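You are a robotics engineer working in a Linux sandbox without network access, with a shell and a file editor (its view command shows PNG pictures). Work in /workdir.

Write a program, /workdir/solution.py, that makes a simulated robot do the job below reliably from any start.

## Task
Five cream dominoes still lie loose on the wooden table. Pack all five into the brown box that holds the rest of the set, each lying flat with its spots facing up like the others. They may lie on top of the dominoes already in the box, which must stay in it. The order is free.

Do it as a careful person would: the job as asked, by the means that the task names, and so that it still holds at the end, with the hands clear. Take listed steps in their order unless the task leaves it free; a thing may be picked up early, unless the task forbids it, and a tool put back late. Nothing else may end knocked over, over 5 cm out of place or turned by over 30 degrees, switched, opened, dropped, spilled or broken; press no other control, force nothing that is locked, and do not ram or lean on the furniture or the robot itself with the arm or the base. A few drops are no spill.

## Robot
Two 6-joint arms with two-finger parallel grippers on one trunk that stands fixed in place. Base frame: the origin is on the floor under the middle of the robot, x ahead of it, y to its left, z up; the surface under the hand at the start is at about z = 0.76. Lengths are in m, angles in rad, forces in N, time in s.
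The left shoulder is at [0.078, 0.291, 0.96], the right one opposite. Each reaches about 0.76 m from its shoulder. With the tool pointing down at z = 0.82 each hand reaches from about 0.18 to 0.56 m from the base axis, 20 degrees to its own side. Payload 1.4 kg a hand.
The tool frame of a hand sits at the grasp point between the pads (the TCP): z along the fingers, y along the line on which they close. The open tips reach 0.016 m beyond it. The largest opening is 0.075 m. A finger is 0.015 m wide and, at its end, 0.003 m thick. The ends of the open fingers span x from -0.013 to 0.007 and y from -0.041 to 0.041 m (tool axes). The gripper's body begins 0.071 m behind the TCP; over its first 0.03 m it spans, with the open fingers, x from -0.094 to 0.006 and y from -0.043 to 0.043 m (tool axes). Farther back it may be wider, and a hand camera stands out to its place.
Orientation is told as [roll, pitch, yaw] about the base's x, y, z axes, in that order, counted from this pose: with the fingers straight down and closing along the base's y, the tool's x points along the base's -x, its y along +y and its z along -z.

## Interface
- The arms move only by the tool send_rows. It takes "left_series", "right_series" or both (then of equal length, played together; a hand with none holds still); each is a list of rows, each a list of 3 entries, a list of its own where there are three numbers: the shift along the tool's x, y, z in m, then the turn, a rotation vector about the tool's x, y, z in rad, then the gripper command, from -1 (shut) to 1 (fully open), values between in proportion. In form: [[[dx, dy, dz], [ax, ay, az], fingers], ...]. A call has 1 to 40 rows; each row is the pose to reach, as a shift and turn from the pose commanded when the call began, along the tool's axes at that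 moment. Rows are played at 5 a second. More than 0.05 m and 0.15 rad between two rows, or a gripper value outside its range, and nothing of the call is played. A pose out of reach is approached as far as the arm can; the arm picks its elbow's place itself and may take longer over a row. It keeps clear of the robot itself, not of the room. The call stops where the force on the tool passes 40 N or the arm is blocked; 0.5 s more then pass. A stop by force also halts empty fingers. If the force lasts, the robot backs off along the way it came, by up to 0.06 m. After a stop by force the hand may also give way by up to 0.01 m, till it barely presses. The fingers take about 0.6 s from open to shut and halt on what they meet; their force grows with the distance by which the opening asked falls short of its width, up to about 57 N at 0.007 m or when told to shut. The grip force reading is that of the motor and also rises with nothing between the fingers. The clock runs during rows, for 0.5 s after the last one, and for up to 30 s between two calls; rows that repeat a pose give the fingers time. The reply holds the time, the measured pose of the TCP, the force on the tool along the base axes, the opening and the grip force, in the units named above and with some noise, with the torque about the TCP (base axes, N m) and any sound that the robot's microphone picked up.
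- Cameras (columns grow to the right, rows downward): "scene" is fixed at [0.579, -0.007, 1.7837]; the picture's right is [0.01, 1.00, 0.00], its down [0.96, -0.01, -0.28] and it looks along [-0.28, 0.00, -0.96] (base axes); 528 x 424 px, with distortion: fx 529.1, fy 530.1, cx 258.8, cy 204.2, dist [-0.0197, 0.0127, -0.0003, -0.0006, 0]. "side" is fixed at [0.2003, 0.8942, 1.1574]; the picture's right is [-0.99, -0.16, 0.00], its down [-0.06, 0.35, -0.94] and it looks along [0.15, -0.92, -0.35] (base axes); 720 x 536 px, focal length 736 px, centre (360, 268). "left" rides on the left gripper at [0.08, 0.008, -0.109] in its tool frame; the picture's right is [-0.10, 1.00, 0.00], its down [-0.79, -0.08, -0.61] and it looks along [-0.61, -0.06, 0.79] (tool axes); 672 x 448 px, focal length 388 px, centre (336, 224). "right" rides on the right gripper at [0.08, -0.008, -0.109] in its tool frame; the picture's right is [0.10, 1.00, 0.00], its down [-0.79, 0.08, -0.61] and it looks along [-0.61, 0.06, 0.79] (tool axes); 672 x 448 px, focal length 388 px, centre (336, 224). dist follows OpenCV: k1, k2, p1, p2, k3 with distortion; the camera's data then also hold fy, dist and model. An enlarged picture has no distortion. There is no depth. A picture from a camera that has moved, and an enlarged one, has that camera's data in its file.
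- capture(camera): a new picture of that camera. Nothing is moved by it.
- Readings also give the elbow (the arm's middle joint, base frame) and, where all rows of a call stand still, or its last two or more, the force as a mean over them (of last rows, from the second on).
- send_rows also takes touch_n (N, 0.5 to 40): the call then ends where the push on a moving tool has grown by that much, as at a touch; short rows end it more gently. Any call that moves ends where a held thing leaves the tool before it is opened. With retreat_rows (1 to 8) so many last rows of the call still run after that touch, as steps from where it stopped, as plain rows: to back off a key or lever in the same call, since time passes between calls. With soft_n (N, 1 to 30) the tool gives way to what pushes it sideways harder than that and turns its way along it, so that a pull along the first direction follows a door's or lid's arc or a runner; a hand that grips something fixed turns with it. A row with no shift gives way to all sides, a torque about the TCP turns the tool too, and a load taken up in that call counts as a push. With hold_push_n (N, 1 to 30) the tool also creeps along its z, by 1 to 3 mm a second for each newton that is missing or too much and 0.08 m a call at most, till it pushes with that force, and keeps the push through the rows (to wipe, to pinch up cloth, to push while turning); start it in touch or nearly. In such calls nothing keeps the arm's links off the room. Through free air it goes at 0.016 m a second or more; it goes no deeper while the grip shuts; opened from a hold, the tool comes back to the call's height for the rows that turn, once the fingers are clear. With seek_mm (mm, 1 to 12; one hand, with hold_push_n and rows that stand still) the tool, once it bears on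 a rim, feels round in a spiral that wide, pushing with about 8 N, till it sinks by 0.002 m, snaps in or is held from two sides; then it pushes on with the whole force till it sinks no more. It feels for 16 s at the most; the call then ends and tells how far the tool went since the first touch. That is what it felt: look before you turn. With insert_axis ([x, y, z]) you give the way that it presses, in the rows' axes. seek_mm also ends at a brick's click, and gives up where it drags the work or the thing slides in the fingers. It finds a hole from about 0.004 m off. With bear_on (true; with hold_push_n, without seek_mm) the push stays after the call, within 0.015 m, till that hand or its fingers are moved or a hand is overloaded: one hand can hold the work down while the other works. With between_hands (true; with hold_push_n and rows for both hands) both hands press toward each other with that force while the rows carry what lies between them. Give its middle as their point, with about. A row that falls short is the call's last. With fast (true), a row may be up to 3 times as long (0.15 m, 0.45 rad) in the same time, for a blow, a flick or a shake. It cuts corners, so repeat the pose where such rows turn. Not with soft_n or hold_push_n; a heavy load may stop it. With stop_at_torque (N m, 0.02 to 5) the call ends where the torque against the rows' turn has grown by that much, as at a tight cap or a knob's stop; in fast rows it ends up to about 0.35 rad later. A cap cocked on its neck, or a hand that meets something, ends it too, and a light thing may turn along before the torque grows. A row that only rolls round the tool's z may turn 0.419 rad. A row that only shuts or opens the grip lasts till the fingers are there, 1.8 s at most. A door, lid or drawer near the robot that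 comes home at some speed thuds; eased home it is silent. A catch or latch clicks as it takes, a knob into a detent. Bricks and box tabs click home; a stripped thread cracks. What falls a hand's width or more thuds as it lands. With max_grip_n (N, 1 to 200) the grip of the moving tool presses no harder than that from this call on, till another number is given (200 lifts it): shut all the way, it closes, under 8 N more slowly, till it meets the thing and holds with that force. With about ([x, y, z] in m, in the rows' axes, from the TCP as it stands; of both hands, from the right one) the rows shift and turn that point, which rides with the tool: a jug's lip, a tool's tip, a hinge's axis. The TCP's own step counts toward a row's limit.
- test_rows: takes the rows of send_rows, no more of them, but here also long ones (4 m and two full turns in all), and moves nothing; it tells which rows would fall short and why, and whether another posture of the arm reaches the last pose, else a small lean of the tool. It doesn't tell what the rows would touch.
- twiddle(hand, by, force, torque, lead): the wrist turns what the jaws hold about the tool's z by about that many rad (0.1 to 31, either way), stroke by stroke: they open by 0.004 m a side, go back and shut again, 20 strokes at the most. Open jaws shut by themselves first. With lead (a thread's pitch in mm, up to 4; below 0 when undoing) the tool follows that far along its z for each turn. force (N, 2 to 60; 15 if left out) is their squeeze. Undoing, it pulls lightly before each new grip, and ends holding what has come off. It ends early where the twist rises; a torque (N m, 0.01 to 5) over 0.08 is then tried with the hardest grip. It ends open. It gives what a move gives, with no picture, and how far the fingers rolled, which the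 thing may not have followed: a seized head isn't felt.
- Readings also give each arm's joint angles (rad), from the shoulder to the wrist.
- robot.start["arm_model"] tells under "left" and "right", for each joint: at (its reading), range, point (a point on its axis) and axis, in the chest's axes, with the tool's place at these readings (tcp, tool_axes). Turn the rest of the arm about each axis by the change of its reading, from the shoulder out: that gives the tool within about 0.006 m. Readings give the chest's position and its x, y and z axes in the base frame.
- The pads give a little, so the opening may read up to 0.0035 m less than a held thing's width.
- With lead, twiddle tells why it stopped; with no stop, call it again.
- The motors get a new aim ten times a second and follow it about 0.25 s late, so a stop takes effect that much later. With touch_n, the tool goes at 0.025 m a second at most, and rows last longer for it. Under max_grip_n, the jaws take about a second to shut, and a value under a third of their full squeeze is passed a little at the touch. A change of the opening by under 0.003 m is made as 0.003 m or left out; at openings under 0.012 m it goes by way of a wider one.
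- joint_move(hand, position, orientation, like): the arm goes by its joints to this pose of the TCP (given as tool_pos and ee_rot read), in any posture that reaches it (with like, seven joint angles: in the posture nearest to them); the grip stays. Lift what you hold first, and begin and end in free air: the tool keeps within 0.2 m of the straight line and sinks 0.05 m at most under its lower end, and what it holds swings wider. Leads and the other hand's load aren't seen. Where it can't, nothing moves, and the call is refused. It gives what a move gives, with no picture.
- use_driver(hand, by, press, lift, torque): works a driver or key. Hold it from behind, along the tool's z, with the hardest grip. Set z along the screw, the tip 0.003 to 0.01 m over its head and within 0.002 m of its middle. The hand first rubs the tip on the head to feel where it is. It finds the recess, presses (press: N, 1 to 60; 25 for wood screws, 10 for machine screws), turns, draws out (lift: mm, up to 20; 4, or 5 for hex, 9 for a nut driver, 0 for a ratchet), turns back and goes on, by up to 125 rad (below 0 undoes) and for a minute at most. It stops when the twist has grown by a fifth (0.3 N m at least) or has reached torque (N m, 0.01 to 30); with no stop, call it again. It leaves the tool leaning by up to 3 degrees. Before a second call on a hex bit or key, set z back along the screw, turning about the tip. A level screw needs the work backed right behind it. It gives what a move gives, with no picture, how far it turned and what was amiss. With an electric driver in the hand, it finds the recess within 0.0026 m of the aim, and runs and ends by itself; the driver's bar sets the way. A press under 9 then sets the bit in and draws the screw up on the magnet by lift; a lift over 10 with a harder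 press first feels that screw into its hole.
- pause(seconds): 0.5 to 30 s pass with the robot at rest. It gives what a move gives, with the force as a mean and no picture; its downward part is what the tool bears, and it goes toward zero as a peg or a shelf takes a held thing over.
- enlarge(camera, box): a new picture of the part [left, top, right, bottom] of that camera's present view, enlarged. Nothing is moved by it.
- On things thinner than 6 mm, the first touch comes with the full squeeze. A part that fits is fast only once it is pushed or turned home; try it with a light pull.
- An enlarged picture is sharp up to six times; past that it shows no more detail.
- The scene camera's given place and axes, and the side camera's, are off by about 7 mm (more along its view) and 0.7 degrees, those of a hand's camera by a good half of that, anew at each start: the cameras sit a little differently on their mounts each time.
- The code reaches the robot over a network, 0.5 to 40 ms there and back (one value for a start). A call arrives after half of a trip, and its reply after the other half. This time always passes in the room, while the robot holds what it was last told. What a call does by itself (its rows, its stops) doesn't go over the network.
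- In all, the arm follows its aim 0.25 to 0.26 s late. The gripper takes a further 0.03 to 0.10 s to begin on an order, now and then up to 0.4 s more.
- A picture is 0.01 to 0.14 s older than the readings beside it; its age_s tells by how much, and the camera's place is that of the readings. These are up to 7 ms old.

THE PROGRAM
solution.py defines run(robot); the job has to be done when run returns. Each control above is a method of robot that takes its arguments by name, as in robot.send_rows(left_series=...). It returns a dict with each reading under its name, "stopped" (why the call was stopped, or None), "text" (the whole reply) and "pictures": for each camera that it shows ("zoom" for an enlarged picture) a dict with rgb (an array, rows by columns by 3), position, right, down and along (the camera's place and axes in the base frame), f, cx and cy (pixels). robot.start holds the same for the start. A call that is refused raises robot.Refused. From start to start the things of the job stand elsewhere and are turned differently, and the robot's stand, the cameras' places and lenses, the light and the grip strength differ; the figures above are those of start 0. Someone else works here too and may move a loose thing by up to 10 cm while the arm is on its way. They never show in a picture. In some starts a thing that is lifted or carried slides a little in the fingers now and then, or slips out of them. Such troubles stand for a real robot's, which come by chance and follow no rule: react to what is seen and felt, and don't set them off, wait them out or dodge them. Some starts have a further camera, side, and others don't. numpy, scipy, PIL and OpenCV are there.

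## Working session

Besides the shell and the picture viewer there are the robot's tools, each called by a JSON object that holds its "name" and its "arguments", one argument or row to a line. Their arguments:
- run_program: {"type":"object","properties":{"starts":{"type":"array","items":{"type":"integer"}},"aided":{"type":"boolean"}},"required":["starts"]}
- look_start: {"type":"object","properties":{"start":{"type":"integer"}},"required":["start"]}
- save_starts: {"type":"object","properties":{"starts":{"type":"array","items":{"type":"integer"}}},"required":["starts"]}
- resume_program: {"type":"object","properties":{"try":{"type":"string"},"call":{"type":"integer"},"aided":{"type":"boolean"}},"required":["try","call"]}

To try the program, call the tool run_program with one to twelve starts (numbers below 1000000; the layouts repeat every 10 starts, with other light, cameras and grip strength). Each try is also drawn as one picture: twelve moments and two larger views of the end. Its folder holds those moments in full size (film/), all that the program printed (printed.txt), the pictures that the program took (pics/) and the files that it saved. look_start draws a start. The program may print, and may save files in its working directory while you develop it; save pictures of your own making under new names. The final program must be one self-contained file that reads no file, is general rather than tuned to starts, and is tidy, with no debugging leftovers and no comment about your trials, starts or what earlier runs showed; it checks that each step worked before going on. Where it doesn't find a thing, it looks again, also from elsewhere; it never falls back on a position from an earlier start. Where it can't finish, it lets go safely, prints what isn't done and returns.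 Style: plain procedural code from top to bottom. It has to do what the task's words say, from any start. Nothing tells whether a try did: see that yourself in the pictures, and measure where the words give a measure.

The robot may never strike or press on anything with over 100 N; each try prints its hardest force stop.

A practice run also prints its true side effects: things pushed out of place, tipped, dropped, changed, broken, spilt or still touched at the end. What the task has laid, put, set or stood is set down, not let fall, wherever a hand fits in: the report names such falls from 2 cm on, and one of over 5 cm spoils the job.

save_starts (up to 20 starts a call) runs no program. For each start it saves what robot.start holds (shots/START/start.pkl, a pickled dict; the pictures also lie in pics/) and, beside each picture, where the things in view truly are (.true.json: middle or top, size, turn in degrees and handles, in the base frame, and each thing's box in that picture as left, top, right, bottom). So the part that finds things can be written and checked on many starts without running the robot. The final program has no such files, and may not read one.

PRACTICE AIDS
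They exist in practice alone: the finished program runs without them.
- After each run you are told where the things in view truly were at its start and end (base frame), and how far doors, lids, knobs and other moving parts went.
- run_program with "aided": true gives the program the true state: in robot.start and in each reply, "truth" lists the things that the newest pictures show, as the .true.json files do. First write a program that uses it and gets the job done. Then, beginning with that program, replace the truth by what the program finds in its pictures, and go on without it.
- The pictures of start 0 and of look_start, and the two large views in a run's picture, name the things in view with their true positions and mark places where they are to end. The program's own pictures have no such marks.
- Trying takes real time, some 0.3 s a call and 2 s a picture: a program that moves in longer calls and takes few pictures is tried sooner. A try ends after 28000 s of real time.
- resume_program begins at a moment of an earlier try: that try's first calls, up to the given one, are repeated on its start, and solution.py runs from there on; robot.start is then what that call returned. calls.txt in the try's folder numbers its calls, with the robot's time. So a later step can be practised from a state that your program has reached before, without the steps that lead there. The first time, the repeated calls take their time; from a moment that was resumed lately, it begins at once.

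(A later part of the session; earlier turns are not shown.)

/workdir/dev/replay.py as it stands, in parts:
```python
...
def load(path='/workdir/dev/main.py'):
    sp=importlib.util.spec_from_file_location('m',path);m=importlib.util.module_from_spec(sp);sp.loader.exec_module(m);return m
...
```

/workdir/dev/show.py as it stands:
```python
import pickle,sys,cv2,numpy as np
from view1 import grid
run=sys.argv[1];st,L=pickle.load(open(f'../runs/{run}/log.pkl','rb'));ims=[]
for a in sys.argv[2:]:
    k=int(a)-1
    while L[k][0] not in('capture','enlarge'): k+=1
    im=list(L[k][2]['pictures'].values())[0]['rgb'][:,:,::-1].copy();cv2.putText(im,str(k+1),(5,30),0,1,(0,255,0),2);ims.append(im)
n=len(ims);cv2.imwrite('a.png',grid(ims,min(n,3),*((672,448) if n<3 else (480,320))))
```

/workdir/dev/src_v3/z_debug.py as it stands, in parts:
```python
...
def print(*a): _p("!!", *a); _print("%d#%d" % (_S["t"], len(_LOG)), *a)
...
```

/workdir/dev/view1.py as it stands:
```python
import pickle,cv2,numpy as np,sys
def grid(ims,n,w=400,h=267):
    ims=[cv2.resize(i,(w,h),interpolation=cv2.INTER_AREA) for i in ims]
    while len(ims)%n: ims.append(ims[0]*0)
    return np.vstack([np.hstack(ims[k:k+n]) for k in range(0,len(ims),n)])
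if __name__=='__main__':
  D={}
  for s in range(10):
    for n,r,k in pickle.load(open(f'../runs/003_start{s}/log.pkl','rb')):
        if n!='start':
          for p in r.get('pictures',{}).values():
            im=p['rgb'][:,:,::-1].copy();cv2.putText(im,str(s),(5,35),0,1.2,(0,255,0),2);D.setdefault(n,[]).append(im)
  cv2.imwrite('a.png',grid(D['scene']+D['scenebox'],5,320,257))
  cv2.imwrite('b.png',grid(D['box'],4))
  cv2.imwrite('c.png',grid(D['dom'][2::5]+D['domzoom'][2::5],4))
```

```bash
cd /workdir/dev && for s in 031_start63 030_start53; do sed -n '/(6, 3) c/,$p' ../runs/$s/trace.txt | cut -c1-165 | grep -v survey | head -22; done; python3 show.py 031_start63 178 183 191 196; python3 - <<'E'
import pickle,numpy as np
np.set_printoptions(precision=3,suppress=True,linewidth=200)
st,L=pickle.load(open('../runs/031_start63/log.pkl','rb'))
for k in range(176,190):
    n,a,r=L[k-1];h='left' if 'left_series' in a else 'right'
    if n=='send_rows': print(k,len(a[h+'_series']),r[h+'_tool_pos'],r[h+'_ft_force'],r[h+'_grip_width'])
E
```

```text
[249.0 #178] plan_packing left (6, 3) c7.8 w0.025 open 0.073 pitch 45 grasp (12 -4 7.9 y-17 t135.0) slot (390 -33 794.0 y129 t0.0) tip 0.00 gap 0.016 c0.4 cpu 0.2
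[251.9 #180] look_at (6, 3) unclear (652 -12 770.0 y172 t0.0) tool-in-dom [ 92.9 -29.7  74.5] err [-3.9  1.  -3.2] [ 1.5 -1.1 -0.4] bend 1.28
[251.9 #180] plan_packing left (6, 3) c7.8 w0.025 open 0.073 pitch 45 grasp (12 -4 7.9 y-17 t135.0) slot (390 -33 794.0 y129 t0.0) tip 0.00 gap 0.016 c0.4 cpu 0.2
[255.7 #182] look_at (6, 3) unclear (652 -12 770.0 y172 t0.0) tool-in-dom [ 8.4 -1.6 31.2] err [-3.9  1.  -3.2] [ 1.5 -1.1 -0.4] bend 0.57
[262.4 #188] settle n=5 miss [ 0.6 -0.2  1.8]
[262.4 #189] look_at (6, 3) unclear (652 -12 770.0 y172 t0.0) tool-in-dom [ 5.3 -1.7 -6.2] err [-3.9  1.  -3.2] [ 1.5 -1.1 -0.4] bend 0.55
[268.1 #195] settle n=5 miss [ 0.4 -1.1  0.9]
[268.1 #196] look_at (6, 3) unclear (652 -12 770.0 y172 t0.0) tool-in-dom [ 5.3 -0.8 -7. ] err [-3.9  1.  -3.2] [ 1.5 -1.1 -0.4] bend 0.56
[275.5 #199] settle n=1 miss [-2.3  1.  -0.3]
[275.5 #200] look_at_held False [-2.3  0.  14.8] pitch -45.0 roll 0.0 w0.0241
[279.5 #202] look_at_held True [-6.9 -0.4 15.3] pitch -45.1 roll -1.2 w0.0241
[279.5 #202] look_in_box True err [ 0.5  7.2 -6.2] [ 1.9 -1.1 -0.9] bend 1.88 tipz 832.7 checked 20 ours ['(324 49 794.0 y-51 t0.0)']
[282.2 #204] look_at_held True [-6.8 -0.4 15.2] pitch -45.2 roll -1.1 w0.0241
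[282.2 #204] look_in_box True err [-0.4  5.8 -5. ] [ 1.9 -1.1 -1.1] bend 1.91 tipz 791.0 checked 20 ours ['(324 49 794.0 y-51 t0.0)']
[288.8 #209] look_in_box True err [-0.7  6.3 -6.1] [ 1.8 -1.3 -1.1] bend 1.90 tipz 824.3 checked 20 ours ['(390 -33 794.0 y129 t0.0)']
[305.7 #218] look_in_box True err [-1.9 -3.3 -0.4] [-0.8 -2.1 -4.2] bend 1.36 tipz 886.5 checked 20 ours ['(390 -33 794.0 y-51 t0.0)']
[313.0 #220] !! All five dominoes are packed.
[313.0 #220] end
[255.7 #158] plan_packing left (6, 3) c8.7 w0.025 open 0.073 pitch 45 grasp (-12 4 7.9 y163 t135.0) slot (466 -106 794.0 y-51 t0.0) tip 0.00 gap 0.016 c0.6 cpu 0.5
[267.2 #161] look_at (6, 3) unclear (663 -2 770.0 y-8 t0.0) tool-in-dom [-97.1  30.9  75. ] err [ 9.4 15.5 -1.6] [ 1.2 -1.2 -0.1] bend 1.28
[270.8 #164] look_at (6, 3) there (663 -2 770.0 y-8 t0.0) tool-in-dom [-122.1   54.7   82.1] err [ 7.7 11.2 -4.4] [ 1.3 -1.2 -0.2] bend 0.68
[270.8 #164] plan_packing left (6, 3) c8.7 w0.025 open 0.073 pitch 45 grasp (-12 4 7.9 y163 t135.0) slot (466 -106 794.0 y-51 t0.0) tip 0.00 gap 0.016 c0.6 cpu 0.4
[273.7 #166] look_at (6, 3) unclear (663 -2 770.0 y-8 t0.0) tool-in-dom [-96.9  30.7  70.2] err [ 7.7 11.2 -4.4] [ 1.3 -1.2 -0.2] bend 1.28
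[273.7 #166] plan_packing left (6, 3) c8.7 w0.025 open 0.073 pitch 45 grasp (-12 4 7.9 y163 t135.0) slot (466 -106 794.0 y-51 t0.0) tip 0.00 gap 0.016 c0.6 cpu 0.4
[279.0 #168] settle n=1 miss [ 0.4  0.6 -0.5]
[279.0 #169] look_at (6, 3) unclear (663 -2 770.0 y-8 t0.0) tool-in-dom [-8.5  3.5 29.5] err [ 7.7 11.2 -4.4] [ 1.3 -1.2 -0.2] bend 0.55
[281.9 #171] settle n=1 miss [ 0.2  0.6 -0.5]
[281.9 #172] look_at (6, 3) unclear (663 -2 770.0 y-8 t0.0) tool-in-dom [-5.9  2.5 -8.5] err [ 7.7 11.2 -4.4] [ 1.3 -1.2 -0.2] bend 0.54
[289.2 #175] settle n=1 miss [-1.5 -1.2 -2. ]
[289.2 #176] look_at_held False [-4.   0.  14.5] pitch -45.0 roll 0.0 w0.0238
[292.6 #178] look_at_held False [-4.   0.  14.5] pitch -45.0 roll 0.0 w0.0238
[292.6 #178] look_in_box True err [ 9.9 18.9 -7.8] [ 1.8 -1.  -0.6] bend 1.35 tipz 831.8 checked 20 ours ['(338 -1 794.0 y128 t0.0)']
[299.8 #184] settle n=5 miss [ 2.1 -2.7  3. ]
[299.8 #185] look_at_held False [-4.   0.  14.5] pitch -45.0 roll 0.0 w0.0238
[299.8 #185] look_in_box True err [10.2 18.4 -6. ] [ 1.6 -1.  -0.7] bend 1.33 tipz 796.4 checked 20 ours ['(338 -1 794.0 y128 t0.0)']
[306.0 #191] settle n=5 miss [ 1.5 -2.4  3.6]
[306.0 #192] look_at_held False [-4.   0.  14.5] pitch -45.0 roll 0.0 w0.0238
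[306.0 #192] look_in_box True err [10.1 18.2 -5.9] [ 1.6 -0.9 -0.7] bend 1.34 tipz 795.3 checked 20 ours ['(338 -1 794.0 y128 t0.0)']
[312.1 #198] settle n=5 miss [ 1.8 -2.5  2.8]
[312.1 #199] look_at_held False [-4.   0.  14.5] pitch -45.0 roll 0.0 w0.0238
176 3 [0.549, 0.0326, 0.8604] [1.0, 0.4, -3.5] 0.075
177 10 [0.5407, 0.0484, 0.8745] [-2.5, 1.7, -0.2] 0.075
179 10 [0.5617, 0.0319, 0.8635] [4.7, -2.4, -1.1] 0.075
181 15 [0.6417, -0.0073, 0.8202] [-7.8, 4.3, 0.4] 0.075
183 7 [0.6469, -0.0093, 0.7833] [-7.7, 4.0, 0.2] 0.075
184 2 [0.6442, -0.0082, 0.7835] [14.5, -7.6, -2.4] 0.075
185 2 [0.6447, -0.0076, 0.782] [4.3, -2.1, 2.5] 0.0748
186 2 [0.6447, -0.0077, 0.782] [4.1, -4.0, 2.8] 0.0748
187 2 [0.6448, -0.0075, 0.7824] [6.2, -3.1, 1.2] 0.075
188 2 [0.6449, -0.0076, 0.7829] [6.0, -4.5, 0.5] 0.0748
```

```bash
cd /workdir/dev && tail -9 ../runs/030_start53/trace.txt | cut -c1-165; python3 show.py 030_start53 172 176 178 185 199 206; python3 - <<'E'
import pickle,numpy as np
st,L=pickle.load(open('../runs/030_start53/log.pkl','rb'))
for k in range(177,208):
    n,a,r=L[k-1];h='left'
    if n=='send_rows': print(k,len(a[h+'_series']),r[h+'_tool_pos'],r[h+'_ft_force'],r[h+'_grip_width'],r[h+'_ee_rot'][1])
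E
```

```text
[306.0 #192] look_in_box True err [10.1 18.2 -5.9] [ 1.6 -0.9 -0.7] bend 1.34 tipz 795.3 checked 20 ours ['(338 -1 794.0 y128 t0.0)']
[312.1 #198] settle n=5 miss [ 1.8 -2.5  2.8]
[312.1 #199] look_at_held False [-4.   0.  14.5] pitch -45.0 roll 0.0 w0.0238
[312.1 #199] look_in_box True err [10.  17.7 -5.7] [ 1.6 -1.  -0.6] bend 1.33 tipz 794.6 checked 20 ours ['(338 -1 794.0 y128 t0.0)']
[318.6 #205] settle n=5 miss [ 4.2 -4.5  5.9]
[323.7 #209] look_in_box True err [10.8 14.5 -6.8] [ 1.8 -1.3 -0.8] bend 1.36 tipz 805.7 checked 20 ours ['(474 -116 794.0 y-52 t0.0)']
[334.0 #215] survey box (412 -11 784.0 y-51 t0.0) faces 20 loose []
[334.0 #215] !! All five dominoes are packed.
[334.0 #215] end
177 14 [0.4429, -0.1025, 0.8556] [1.7, -1.4, -1.3] 0.0238 -0.806
179 8 [0.4486, -0.1169, 0.8193] [-2.8, 4.2, 1.6] 0.0238 -0.834
180 2 [0.4501, -0.1156, 0.8193] [-2.1, 2.5, 2.9] 0.0238 -0.834
181 2 [0.4493, -0.1168, 0.8186] [-3.4, 3.4, 3.1] 0.0238 -0.836
182 2 [0.4493, -0.1166, 0.8185] [-3.3, 2.7, 2.2] 0.0238 -0.834
183 2 [0.4495, -0.1164, 0.8184] [-3.0, 2.2, 2.8] 0.0238 -0.829
184 2 [0.4492, -0.1166, 0.8182] [-1.5, 0.7, 2.8] 0.0238 -0.829
186 3 [0.449, -0.1169, 0.8176] [0.3, 0.4, 3.9] 0.0238 -0.832
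187 2 [0.4499, -0.1167, 0.8174] [1.0, -0.8, 3.9] 0.0238 -0.837
188 2 [0.4504, -0.1165, 0.8178] [-3.3, 3.0, 2.6] 0.0238 -0.829
189 2 [0.4478, -0.1149, 0.8191] [3.6, -3.9, -0.4] 0.0238 -0.826
190 2 [0.4485, -0.1144, 0.8175] [-3.8, 4.1, 4.3] 0.0238 -0.826
191 2 [0.4483, -0.1159, 0.817] [-3.0, 3.0, 4.0] 0.0238 -0.829
193 3 [0.449, -0.1157, 0.8169] [-1.6, 0.8, 4.7] 0.0238 -0.831
194 2 [0.4499, -0.1164, 0.8161] [-3.0, 3.9, 4.3] 0.0238 -0.833
195 2 [0.448, -0.1168, 0.8177] [5.4, -4.1, -0.3] 0.0238 -0.829
196 2 [0.4494, -0.1152, 0.8164] [2.4, -2.4, 3.0] 0.0238 -0.829
197 2 [0.4489, -0.1156, 0.8161] [-0.2, 0.8, 3.4] 0.0238 -0.828
198 2 [0.4487, -0.1158, 0.8161] [-1.9, 2.4, 3.7] 0.0238 -0.827
200 5 [0.452, -0.1183, 0.8142] [0.0, 0.2, 5.0] 0.0238 -0.85
201 2 [0.4522, -0.1178, 0.8142] [-0.9, 0.9, 4.3] 0.0238 -0.845
202 2 [0.4514, -0.1184, 0.8137] [-1.8, 3.1, 6.5] 0.0238 -0.841
203 2 [0.4505, -0.1189, 0.8133] [-1.7, 1.7, 6.5] 0.0238 -0.841
204 2 [0.4519, -0.1177, 0.8135] [-0.7, -0.5, 6.2] 0.0238 -0.841
205 2 [0.4517, -0.1178, 0.813] [-2.2, 2.8, 7.2] 0.0238 -0.843
206 3 [0.4467, -0.1124, 0.8046] [-1.7, 1.9, 5.4] 0.0408 -0.815
207 9 [0.435, -0.0994, 0.8281] [1.8, -2.2, -2.1] 0.0408 -0.756
```

View /workdir/dev/a.png

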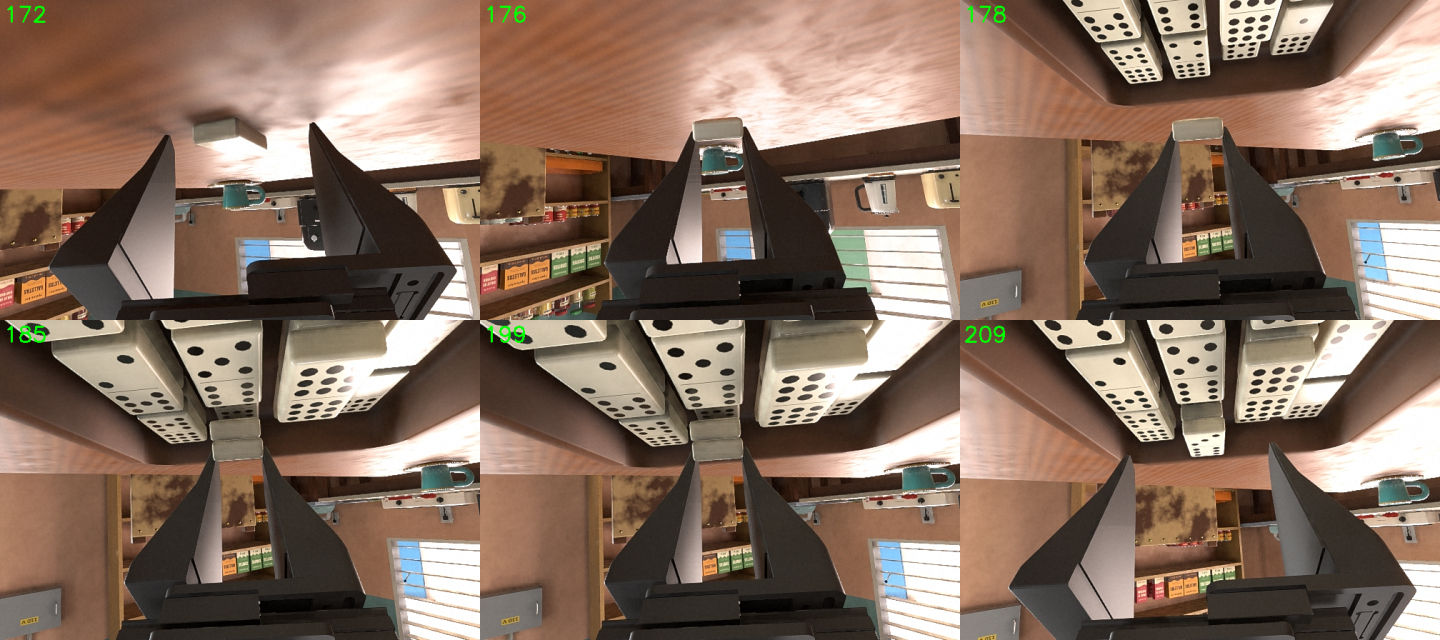

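```bash
cd /workdir/dev && cat build.sh && wc -l src/* && ls /workdir/runs | tail -15
```

```text
#!/bin/bash
cd /workdir/dev/src
cat [a-y]_*.py > ../main.py
if [ "$1" = final ]; then cp ../main.py /workdir/solution.py; else cat ../main.py z_debug.py $1 > /workdir/solution.py; fi
python3 -c "import ast;ast.parse(open('/workdir/solution.py').read())" && wc -l /workdir/solution.py
  322 src/a_base.py
  202 src/b_vision.py
  291 src/c_survey.py
  187 src/d_plan.py
  282 src/e_job.py
   51 src/z_debug.py
   16 src/z_drop.py
    3 src/z_exp.py
   19 src/z_exp2.py
   12 src/z_exp3.py
   30 src/z_exp4.py
    7 src/z_lever.py
    4 src/z_nobox.py
 1426 total
030_start57
030_start58
030_start59
031_start60
031_start61
031_start62
031_start63
031_start64
031_start65
031_start66
031_start67
031_start68
031_start69
031_start73
031_start74
```

```bash
cd /workdir/dev && cat src/a_base.py src/b_vision.py
```

```text
"""Pack five loose dominoes, flat and spots up, into the box that holds the rest of the set.

Each round surveys the table with the scene camera, plans one grasp together with one place on
the top layer in the box, and steers both by the hand camera. The spots of a domino give its pose
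exactly, and so they show how far the true hand is from where its motors read it.

Poses are 4 x 4 matrices in the base frame. A domino's frame sits in the middle of its upper
face, with x along its length. A domino is named by its two spot counts.
"""
import contextlib
import itertools
import math

import cv2
import numpy as np
from scipy import ndimage
from scipy.optimize import least_squares
from scipy.spatial import cKDTree
from scipy.spatial.transform import Rotation

# The things of the job.
TO_PACK = 5
ROUNDS = 18
TABLE = 0.76
LENGTH, WIDTH, THICK = 0.05, 0.025, 0.01
SPOT_STEP = 0.00685
BOX_INSIDE = np.array([0.146, 0.081])
BOX_FILL = np.array([0.133, 0.064])
BOX_WALL = 0.009
LAYER = TABLE + 0.024
RIM = TABLE + 0.034

# The arms. Joints are counted as turn, shoulder, elbow bend, wrist, roll and twist.
DOWN = np.diag([-1.0, 1.0, -1.0])
SHOULDER_OUT, UPPER_ARM, FOREARM, WRIST_LINK = 0.02, 0.264, 0.2522, 0.074
ELBOW_KINK = 0.2402
WRIST = np.array([-0.044, 0.0, -0.1662])
LOWEST = np.array([-2.0, -1.0, 0.36, -1.45, -1.2, -1.95])
HIGHEST = np.array([2.0, 1.9, 2.6, 1.45, 1.2, 1.95])
FRICTION = np.array([0.003, 0.009, 0.007, 0.004, 0.004, 0.004])
NO_ERROR = np.zeros(6)
PLATFORM = np.array([0.165, 0.44, 0.87])

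# The grippers.
FULL_OPENING = 0.075
TIP = np.array([0.0065, 0.0, 0.016])
TIP_AS_SEEN = np.array([0.0065, 0.0, 0.0145])
TIP_GAP = 0.002
GRIP_FORCE = 35
HOVER, NEAR = 0.08, 0.038
CARRY = RIM + 0.04


class Setback(Exception):
    """A step did not work out, and the round has to be begun anew."""


class FellShort(Setback):
    """The arm could not take a pose that it was sent to."""


# ---------------------------------------------------------------- geometry

def rot(vector):
    return cv2.Rodrigues(np.array(vector, float))[0]


def rotvec(matrix):
    return Rotation.from_matrix(matrix).as_rotvec()


def pose(axes, point):
    result = np.eye(4)
    result[:3, :3], result[:3, 3] = axes, point
    return result


def level_pose(x, y, z, yaw=0.0):
    return pose(rot([0, 0, yaw]), [x, y, z])


def inv(frame):
    return pose(frame[:3, :3].T, -frame[:3, :3].T @ frame[:3, 3])


def apply(frame, points):
    return np.asarray(points) @ frame[:3, :3].T + frame[:3, 3]


def on_plane(points):
    points = np.asarray(points)
    return np.concatenate([points, np.zeros(points.shape[:-1] + (1,))], -1)


def yaw_of(frame):
    return math.atan2(frame[1, 0], frame[0, 0])


def tilt_of(frame):
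    return math.acos(min(frame[2, 2], 1.0))


def apart(a, b):
    """Horizontal distance between two poses."""
    return math.hypot(*(a[:2, 3] - b[:2, 3]))


def angle_between(a, b):
    return np.linalg.norm(rotvec(a[:3, :3].T @ b[:3, :3]))


def turned_like(frame, model):
    """The pose of a domino or the box, end for end if that is nearer to the model."""
    return frame if frame[:3, 0] @ model[:3, 0] >= 0 else frame @ np.diag([-1.0, -1.0, 1.0, 1.0])


def corners(domino):
    return apply(domino, list(itertools.product((-LENGTH / 2, LENGTH / 2), (-WIDTH / 2, WIDTH / 2), (-THICK, 0))))


# ---------------------------------------------------------------- arm model

def hand_axes(turn, lean, roll, twist):
    return rot([0, 0, turn]) @ rot([0, lean, 0]) @ rot([roll, 0, 0]) @ rot([0, 0, twist]) @ DOWN


def hand_angles(turn, axes):
    m = rot([0, 0, -turn]) @ axes @ DOWN
    return np.array([math.atan2(m[0, 2], m[2, 2]), -math.asin(np.clip(m[1, 2], -1, 1)), math.atan2(m[1, 0], m[1, 1])])


def arm_span(q):
    """How far out and up the forearm's end is from the shoulder."""
    return (UPPER_ARM * math.sin(q[1]) + FOREARM * math.sin(q[1] + q[2]),
            UPPER_ARM * math.cos(q[1]) + FOREARM * math.cos(q[1] + q[2]))


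def arm_angles(out, up):
    """The inverse of arm_span. A point out of reach gives a straight elbow."""
    bend = math.acos(np.clip((out ** 2 + up ** 2 - UPPER_ARM ** 2 - FOREARM ** 2) / (2 * UPPER_ARM * FOREARM), -1, 1))
    return math.atan2(out, up) - math.atan2(FOREARM * math.sin(bend), UPPER_ARM + FOREARM * math.cos(bend)), bend


def tool_pose(arm, q, error=NO_ERROR):
    """The tool's pose at joint angles q: as it reads or, given the arm's error, as it truly is.

    An error is a shift of the TCP followed by offsets of the hand's lean, roll and twist.
    """
    angles = np.array([q[1] + q[2] + q[3] + ELBOW_KINK - math.pi, q[4], q[5]])
    out, up = arm_span(q)
    out += SHOULDER_OUT - WRIST_LINK * math.sin(angles[0])
    wrist = arm["base"] + [out * math.cos(q[0]), out * math.sin(q[0]), up - WRIST_LINK * math.cos(angles[0])]
    return pose(hand_axes(q[0], *angles + error[3:]), wrist - hand_axes(q[0], *angles) @ WRIST + error[:3])


def joints_for(arm, tool, error=NO_ERROR):
    """The inverse of tool_pose."""
    tcp, axes = tool[:3, 3] - error[:3] - arm["base"], tool[:3, :3]
    for _ in range(4 if error.any() else 1):
        wrist = tcp + axes @ WRIST
        turn = math.atan2(wrist[1], wrist[0])
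        lean, roll, twist = hand_angles(turn, tool[:3, :3]) - error[3:]
        axes = hand_axes(turn, lean, roll, twist)
    shoulder, bend = arm_angles(math.hypot(wrist[0], wrist[1]) - SHOULDER_OUT + WRIST_LINK * math.sin(lean),
                                wrist[2] + WRIST_LINK * math.cos(lean))
    return np.array([turn, shoulder, bend, lean + math.pi - ELBOW_KINK - shoulder - bend, roll, twist])


def raised(q, height):
    """Joint angles that lift the tool, its axes kept: by swinging the shoulder or, for a folded arm, straight up."""
    out, up = arm_span(q)
    swung = math.sqrt(max(out ** 2 + up ** 2 - (up + height) ** 2, 0))
    shoulder, bend = arm_angles(out + (swung - out) * min(max(2.5 * (2.1 - q[2]), 0), 1), up + height)
    return np.array([q[0], shoulder, bend, q[1] + q[2] + q[3] - shoulder - bend, q[4], q[5]])


def error_near(arm, place):
    """The arm's error as it was last seen nearest to this place."""
    return min(arm["errors"], key=lambda entry: apart(entry[0], place), default=(None, NO_ERROR))[1]


def true_pose(arm):
    return tool_pose(arm, arm["q"], error_near(arm, arm["read"]))


def true_joints(arm, tool):
    """Joint angles that bring the true hand to this pose."""
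    return joints_for(arm, tool, error_near(arm, tool))


def note_true_pose(arm, tool, place):
    """Keep what a picture of a place has shown of the true hand, as the arm's error there."""
    turn, read = arm["q"][0], arm["read"]
    error = np.r_[tool[:3, 3] - read[:3, 3], hand_angles(turn, tool[:3, :3]) - hand_angles(turn, read[:3, :3])]
    arm["errors"] = [entry for entry in arm["errors"] if apart(entry[0], place) > 0.06] + [(place.copy(), error)]


# ---------------------------------------------------------------- moving

def take_readings(arm, reply):
    hand = arm["hand"]
    axes = Rotation.from_euler("xyz", reply[hand + "_ee_rot"]).as_matrix() @ DOWN
    arm["read"] = pose(axes, reply[hand + "_tool_pos"])
    arm["q"] = joints_for(arm, arm["read"])
    arm["width"] = reply[hand + "_grip_width"]


def make_arm(robot, hand):
    start = robot.start
    points = np.array(start["arm_model"][hand]["point"]) @ np.array(start["chest axes"]) + start["chest position"]
    arm = {"robot": robot, "hand": hand, "side": 1 if hand == "left" else -1, "errors": [], "parked": False,
           "base": np.r_[points[0, :2], points[1, 2]], "opening": FULL_OPENING,
           "lead_up": FRICTION, "lead_down": -FRICTION}
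    take_readings(arm, start)
    arm["aim"] = arm["q"]
    arm["mount"] = inv(arm["read"]) @ camera_pose(start["pictures"][hand])
    return arm


def send(arm, aims):
    """Play joint aims as rows, with more rows put in where a step would be too long for one."""
    origin = inv(tool_pose(arm, arm["aim"]))
    fingers = 2 * arm["opening"] / FULL_OPENING - 1
    rows = []
    for a, b in zip([arm["aim"], *aims], aims):
        step = inv(tool_pose(arm, a)) @ tool_pose(arm, b)
        parts = 1 + int(max(np.linalg.norm(step[:3, 3]) / 0.047, np.linalg.norm(rotvec(step[:3, :3])) / 0.135))
        for k in range(1, parts + 1):
            row = origin @ tool_pose(arm, a + (b - a) * k / parts)
            rows.append([row[:3, 3].tolist(), rotvec(row[:3, :3]).tolist(), fingers])
    try:
        reply = arm["robot"].send_rows(**{arm["hand"] + "_series": rows}, max_grip_n=GRIP_FORCE)
    except arm["robot"].Refused as refusal:
        raise Setback(f"a move was refused: {refusal}") from None
    take_readings(arm, reply)
    arm["parked"] = False
    arm["aim"] = arm["q"]
    if reply["stopped"]:
        raise Setback(f"the {arm['hand']} arm stopped: {reply['stopped']}")
    if "out of reach" in reply["text"]:
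        raise FellShort(f"the {arm['hand']} arm fell short")
    arm["aim"] = aims[-1]


def follow(arm, path):
    """Move along joint angles, aiming ahead of each joint by what its friction last held it back."""
    start = last = arm["q"]
    lead = wanted = arm["aim"] - start
    way, aims = np.zeros(6), []
    for q in path:
        moves = np.abs(q - last) > 0.0008
        way, last = np.where(moves, np.sign(q - last), way), np.where(moves, q, last)
        wanted = np.where(way > 0, np.maximum(wanted, 0.85 * arm["lead_up"]), wanted)
        wanted = np.where(way < 0, np.minimum(wanted, 0.85 * arm["lead_down"]), wanted)
        lead = np.clip(0.3 * lead + 0.7 * wanted, -0.04, 0.04)
        aims.append(last + lead)
    send(arm, aims + [last + np.clip(wanted, -0.04, 0.04)])
    lag, moved = np.clip(arm["aim"] - arm["q"], -0.03, 0.03), np.abs(arm["q"] - start) > 0.002
    arm["lead_up"] = np.where(moved & (way > 0), lag, arm["lead_up"])
    arm["lead_down"] = np.where(moved & (way < 0), lag, arm["lead_down"])


def way_between(arm, start, goal, count):
    """Joint angles from start to goal along which the tool's height changes evenly."""
    heights = np.linspace(tool_pose(arm, start)[2, 3], tool_pose(arm, goal)[2, 3], count)
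    return np.array([raised(q, z - tool_pose(arm, q)[2, 3]) for q, z in zip(np.linspace(start, goal, count), heights)])


def glide(arm, goal, speed=0.035):
    """Move smoothly to joint angles, and slowly where the elbow is nearly straight."""
    way = way_between(arm, arm["q"], goal, 25)
    tools = [tool_pose(arm, q) for q in way]
    clock = np.cumsum([0] + [
        max(np.linalg.norm(b[:3, 3] - a[:3, 3]) / speed, angle_between(a, b) / 0.11,
            abs(q[2] - p[2]) / np.clip(0.25 * q[2] ** 2, 0.02, 0.15), 1e-6)
        for a, b, p, q in zip(tools, tools[1:], way, way[1:])])
    for span in itertools.pairwise(np.linspace(0, clock[-1], int(clock[-1] / 22) + 2)):
        count = int(1.5 * (span[1] - span[0])) + 2
        share = np.arange(1, count + 1) / count
        times = span[0] + (span[1] - span[0]) * share ** 2 * (3 - 2 * share)
        follow(arm, np.array([np.interp(times, clock, joint) for joint in way.T]).T)


def settle(arm, goal, slack=0.0007):
    """Work against the joints' friction until the readings show these joint angles."""
    tool = tool_pose(arm, goal)
    for _ in range(5):
        miss = tool[:3, 3] - arm["read"][:3, 3]
        if abs(miss[2]) < slack and math.hypot(*miss[:2]) < 1.6 * slack and angle_between(tool, arm["read"]) < 15 * slack:
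            return
        follow(arm, [goal])


def set_fingers(arm, opening):
    arm["opening"] = min(opening, FULL_OPENING)
    send(arm, [arm["aim"]] * (6 if opening == 0 else 3))


def rise(arm, height):
    """Bring the true TCP up to this height if it is below."""
    missing = height - true_pose(arm)[2, 3]
    if missing > 0.002:
        glide(arm, raised(arm["q"], missing), 0.02)


def park(arm):
    """Let go, take the arm out of the scene camera's view and renew its aim there."""
    if arm["parked"]:
        return
    if arm["opening"] == 0:
        set_fingers(arm, arm["width"] + 0.01)
    robot, hand, turn = arm["robot"], arm["hand"], 1.2 * arm["side"]
    rest = pose(hand_axes(turn, 0, 0, 0), arm["base"] + [0.08, 0.21 * arm["side"], 0.04])
    with contextlib.suppress(FellShort):
        rise(arm, RIM + HOVER)
        arm["opening"] = FULL_OPENING
        glide(arm, joints_for(arm, rest), 0.045)
    with contextlib.suppress(robot.Refused):
        take_readings(arm, robot.joint_move(hand=hand, position=rest[:3, 3].tolist(), orientation=[0, 0, turn],
                                            like=robot.start[hand + "_joint angles"]))
        arm["aim"] = joints_for(arm, rest)
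    arm["parked"] = True


# ---------------------------------------------------------------- reading spots

PIXEL = 0.0004
SITES = np.array([[half * LENGTH / 4 + i * SPOT_STEP, j * SPOT_STEP]
                  for half in (-1, 1) for i in (-1, 0, 1) for j in (-1, 0, 1)])
BARE = np.array([[side * x, y] for side in (-1, 1) for x in (0.0018, 0.009, 0.016, 0.0232)
                 for y in (-0.0106, -0.0034, 0.0034, 0.0106)])


def camera_pose(picture):
    axes = np.array([picture["right"], picture["down"], picture["along"]]).T
    return pose(Rotation.from_matrix(axes).as_matrix(), picture["position"])


def project(picture, points):
    """Pixels of points that are given in the camera's frame."""
    depth = np.maximum(points[..., 2], 1e-3)
    x, y = points[..., 0] / depth, points[..., 1] / depth
    k1, k2, p1, p2, k3 = picture.get("dist", np.zeros(5))
    r2 = np.minimum(x * x + y * y, 2)
    gain = 1 + r2 * (k1 + r2 * (k2 + r2 * k3))
    x, y = x * gain + 2 * p1 * x * y + p2 * (r2 + 2 * x * x), y * gain + p1 * (r2 + 2 * y * y) + 2 * p2 * x * y
    return np.stack([picture["cx"] + picture["f"] * x, picture["cy"] + picture.get("fy", picture["f"]) * y], -1)


def top_view(picture, plane, half, pixel=PIXEL):
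    """The picture redrawn as seen square on to a plane, which is given in the camera's frame."""
    line = np.arange(-int(half / pixel), int(half / pixel) + 1) * pixel
    uv = project(picture, apply(plane, on_plane(np.stack(np.meshgrid(line, line), -1)))).astype(np.float32) - 0.5
    return cv2.remap(picture["rgb"].astype(np.float32), uv[..., 0], uv[..., 1], cv2.INTER_LINEAR)


def sample(view, points):
    middle = (len(view) - 1) / 2
    return ndimage.map_coordinates(view, [points[..., 1] / PIXEL + middle, points[..., 0] / PIXEL + middle], order=1)


def blur(view, sigma):
    return cv2.GaussianBlur(view, (0, 0), sigma)


def redness(view):
    return (view[..., 0] - view[..., 1]) / (view[..., 0] + view[..., 1] + 1)


def find_spots(view):
    """Middles and contrasts of the round dark spots on cream ground in a top view."""
    grey = view.mean(2)
    soft = np.log(blur(grey, 1.3) + 5)
    ring = 0.0035 * np.array([[math.cos(a), math.sin(a)] for a in np.arange(16) * math.pi / 8])
    around = np.min([np.roll(soft, np.round(step / PIXEL).astype(int), (0, 1)) for step in ring], 0)
    depth = blur(around - soft, 1.0)
    rows, columns = np.nonzero((depth > 0.02) & (depth == cv2.dilate(depth, np.ones((11, 11)))) & (around > math.log(30)))
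    spots = (np.stack([columns, rows], 1) - (len(view) - 1) / 2) * PIXEL
    spots = spots[sample(blur(redness(view), 1.5), spots[:, None] + ring).mean(1) < 0.085]
    disc = np.array(list(itertools.product(range(-8, 9), repeat=2))) * PIXEL
    disc = disc[np.hypot(*disc.T) < 0.0033]
    core = np.hypot(*disc.T) < 0.0014
    ring_to_disc = np.c_[np.ones(len(disc)), disc] @ np.linalg.pinv(np.c_[np.ones(len(ring)), ring])
    for _ in range(4):
        ground = sample(grey, spots[:, None] + ring) @ ring_to_disc.T
        dark = 1 - sample(grey, spots[:, None] + disc) / np.maximum(ground, 1)
        contrast = np.maximum(dark[:, core].mean(1), 1e-3)
        weight = np.clip((dark / contrast[:, None] - 0.25) * 2, 0, 1) + 1e-6
        spots = spots + weight @ disc / weight.sum(1)[:, None]
    radius = np.sqrt(weight.sum(1) / math.pi) * PIXEL
    spread = np.sqrt(2 * (weight @ (disc ** 2).sum(1)) / weight.sum(1))
    good = (radius > 0.0016) & (radius < 0.0031) & (spread < 1.1 * radius) & (contrast > 0.025)
    return spots[good], contrast[good]


def fit_lattice(tree, guess):
    """Fit a face's lattice of sites to the spots: its affine map, the sites hit and their spots."""
    sites, lattice = np.c_[SITES, np.ones(len(SITES))], guess
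    for tolerance in (0.0022, 0.0022, 0.001):
        gap, nearest = tree.query(sites @ lattice)
        hit = gap < tolerance
        if hit.sum() < 3:
            return None
        used = sites[hit]
        lattice = guess + np.linalg.solve(used.T @ used + np.diag([4e-6, 4e-6, 0]),
                                          used.T @ (tree.data[nearest[hit]] - used @ guess))
    return lattice, hit, nearest[hit]


def read_faces(picture, plane, half):
    """The spotted faces that lie near a plane, which is given in the camera's frame."""
    view = top_view(picture, plane, half)
    spots, contrast = find_spots(view)
    if len(spots) < 3:
        return []
    tree, bright, found = cKDTree(spots), blur(view[..., 1:].mean(2), 1.0), {}
    for (i, j), quarter in itertools.product(tree.query_pairs(0.0235), range(4)):
        # Any half with two spots or more has a pair in opposite corners.
        along = complex(*spots[j] - spots[i]) * 1j ** quarter / (2 * SPOT_STEP * (1 + 1j))
        if abs(along) < 0.8:
            continue
        axes = np.array([[along.real, along.imag], [-along.imag, along.real]])
        fit = fit_lattice(tree, np.vstack([axes, (spots[i] + spots[j]) / 2 + axes[0] * LENGTH / 4]))
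        if fit is None:
            continue
        lattice, hit, used = fit
        inside = (np.abs((spots - lattice[2]) @ np.linalg.inv(lattice[:2])) < [0.024, 0.0115]).all(1)
        stray = contrast[inside].sum() - contrast[used].sum()
        halves = hit.reshape(2, 9)
        whole = (halves == halves[:, ::-1]).all()
        # Two patterns in the right places vouch for a face, even in a finger's shadow. Else it must be evenly cream.
        sure = halves.any(1).all() and (whole or len(used) >= 7)
        ground = sample(bright, BARE @ lattice[:2] + lattice[2])
        stain = np.clip((0.35 if sure else 0.88) - ground / (np.percentile(ground, 75) + 1), 0, 0.4).sum()
        long, short = np.linalg.svd(lattice[:2], compute_uv=False)
        strength = np.median(contrast[used])
        if stray < 0.5 * strength and stain < 2.5 and long < 1.3 * short and (len(used) >= 5 or strength > 0.2):
            yaw = math.atan2(lattice[0, 1] - lattice[1, 0], lattice[0, 0] + lattice[1, 1])
            found[frozenset(used), *np.round(lattice[2] / 0.004)] = (len(used) - 3 * stain - 3 * (not whole), used, {
                "name": tuple(sorted(halves.sum(1).tolist(), reverse=True)), "whole": whole,
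                "sites": SITES[hit] @ [1, 1j], "rays": apply(plane, on_plane(spots[used])),
                "pose": plane @ level_pose(*lattice[2], 0, yaw)})
    faces, taken = [], set()
    for score, used, face in sorted(found.values(), key=lambda entry: -entry[0]):
        if score > 1.5 and taken.isdisjoint(used) and np.std(lay_out(face, fit_axes([face], plane))[1]) < 0.0002:
            taken.update(used)
            faces.append(face)
    return faces


def lay_out(face, axes):
    """Where a face must be if it lies square to these axes, and how far its spots are from their sites."""
    rays, sites = face["rays"] @ axes, face["sites"]
    seen = (rays[:, 0] + 1j * rays[:, 1]) / -rays[:, 2]
    scale = np.vdot(sites - sites.mean(), seen) / np.vdot(sites - sites.mean(), sites)
    middle = (seen - scale * sites).mean()
    where = pose(axes @ rot([0, 0, np.angle(scale)]), axes @ [middle.real, middle.imag, -1] / abs(scale))
    return where, (seen - scale * sites - middle) / abs(scale)


def fit_axes(faces, plane):
    """The axes, near those of the plane, to which these faces lie square."""
    def misfit(tilt):
        rest = np.concatenate([lay_out(face, plane[:3, :3] @ rot([*tilt, 0]))[1] for face in faces]) / 0.0001
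        return np.r_[rest.real, rest.imag, tilt / 0.06]

    return plane[:3, :3] @ rot([*least_squares(misfit, np.zeros(2), loss="cauchy").x, 0])


def fit_face(face, plane):
    """The pose of one face in the camera's frame."""
    return lay_out(face, fit_axes([face], plane))[0]


# ---------------------------------------------------------------- the hand camera's mount

def hand_picture(arm):
    return arm["robot"].capture(camera=arm["hand"])["pictures"][arm["hand"]]


def fingertip_pixel(warmth, column, row):
    """The apex of a finger's dark outline near this pixel, if it stands against even ground."""
    window = warmth[row - 45:row + 60, column - 50:column + 51]
    dark, light = np.percentile(window[-25:], 10), np.percentile(window, 60)
    labels = ndimage.label(window < (dark + light) / 2)[0]
    if light < dark + 25 or not labels[-1].any():
        return None
    finger = labels == np.bincount(labels[-1][labels[-1] > 0]).argmax()
    widths = finger.sum(1)
    top = np.argmax(widths >= 3)
    if not (6 <= top < 80 and 6 <= widths[top + 6] <= 18 and 14 <= widths[top + 22] <= 40):
        return None
    middle = np.nonzero(finger[top + 2:top + 7])[1].mean()
    x = round(middle)
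    ground = window[top - 6:top - 2, max(x - 6, 0):x + 7]
    if ground.min() < dark + 0.7 * (ground.max() - dark):
        return None
    edge = window[top - 3:top + 5, x - 1:x + 2].mean(1)
    above = np.clip((edge - edge[-1]) / (edge[0] - edge[-1]), 0, 1).sum()
    return column - 50 + middle + 0.5, row - 45 + top - 3 + above


def calibrate_mount(arm):
    """Find where the hand camera truly sits, from the open fingertips seen against the table."""
    mount, warmth, shifts = arm["mount"], -np.inf, []
    spread = np.array([0, FULL_OPENING + 0.003, 0])
    for reach, turn in ((0.3, -0.1), (0.33, 0.1), (0.38, 0), (0.28, 0.25), (0.42, 0.15), (0.42, -0.15), (0.26, 0)):
        turn *= arm["side"]
        spot = arm["base"] + [reach * math.cos(turn), reach * math.sin(turn), -0.04]
        glide(arm, joints_for(arm, pose(hand_axes(turn, 0, 0, 0), spot)), 0.045)
        picture = hand_picture(arm)
        colours = blur(picture["rgb"].astype(np.float32), 0.7)
        warmth = np.maximum(warmth, colours[..., 0] - 0.5 * colours[..., 2])
        expected = project(picture, apply(inv(mount), [TIP_AS_SEEN - spread / 2, TIP_AS_SEEN + spread / 2]))
        tips = [fingertip_pixel(warmth, *pixel) for pixel in expected.astype(int)]
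        if None in tips:
            continue
        rays = np.c_[(np.array(tips) - [picture["cx"], picture["cy"]]) / picture["f"], [1, 1]] @ mount[:3, :3].T
        depths = np.linalg.lstsq(np.c_[-rays[0], rays[1]], spread, rcond=None)[0]
        shifts.append(TIP_AS_SEEN - mount[:3, 3] - depths @ rays / 2)
        if len(shifts) > 1 and np.linalg.norm(shifts[-1] - shifts[-2]) < 0.0007:
            break
    if shifts and np.linalg.norm(shifts[-1]) < 0.02:
        arm["mount"] = pose(mount[:3, :3], mount[:3, 3] + shifts[-1])
```

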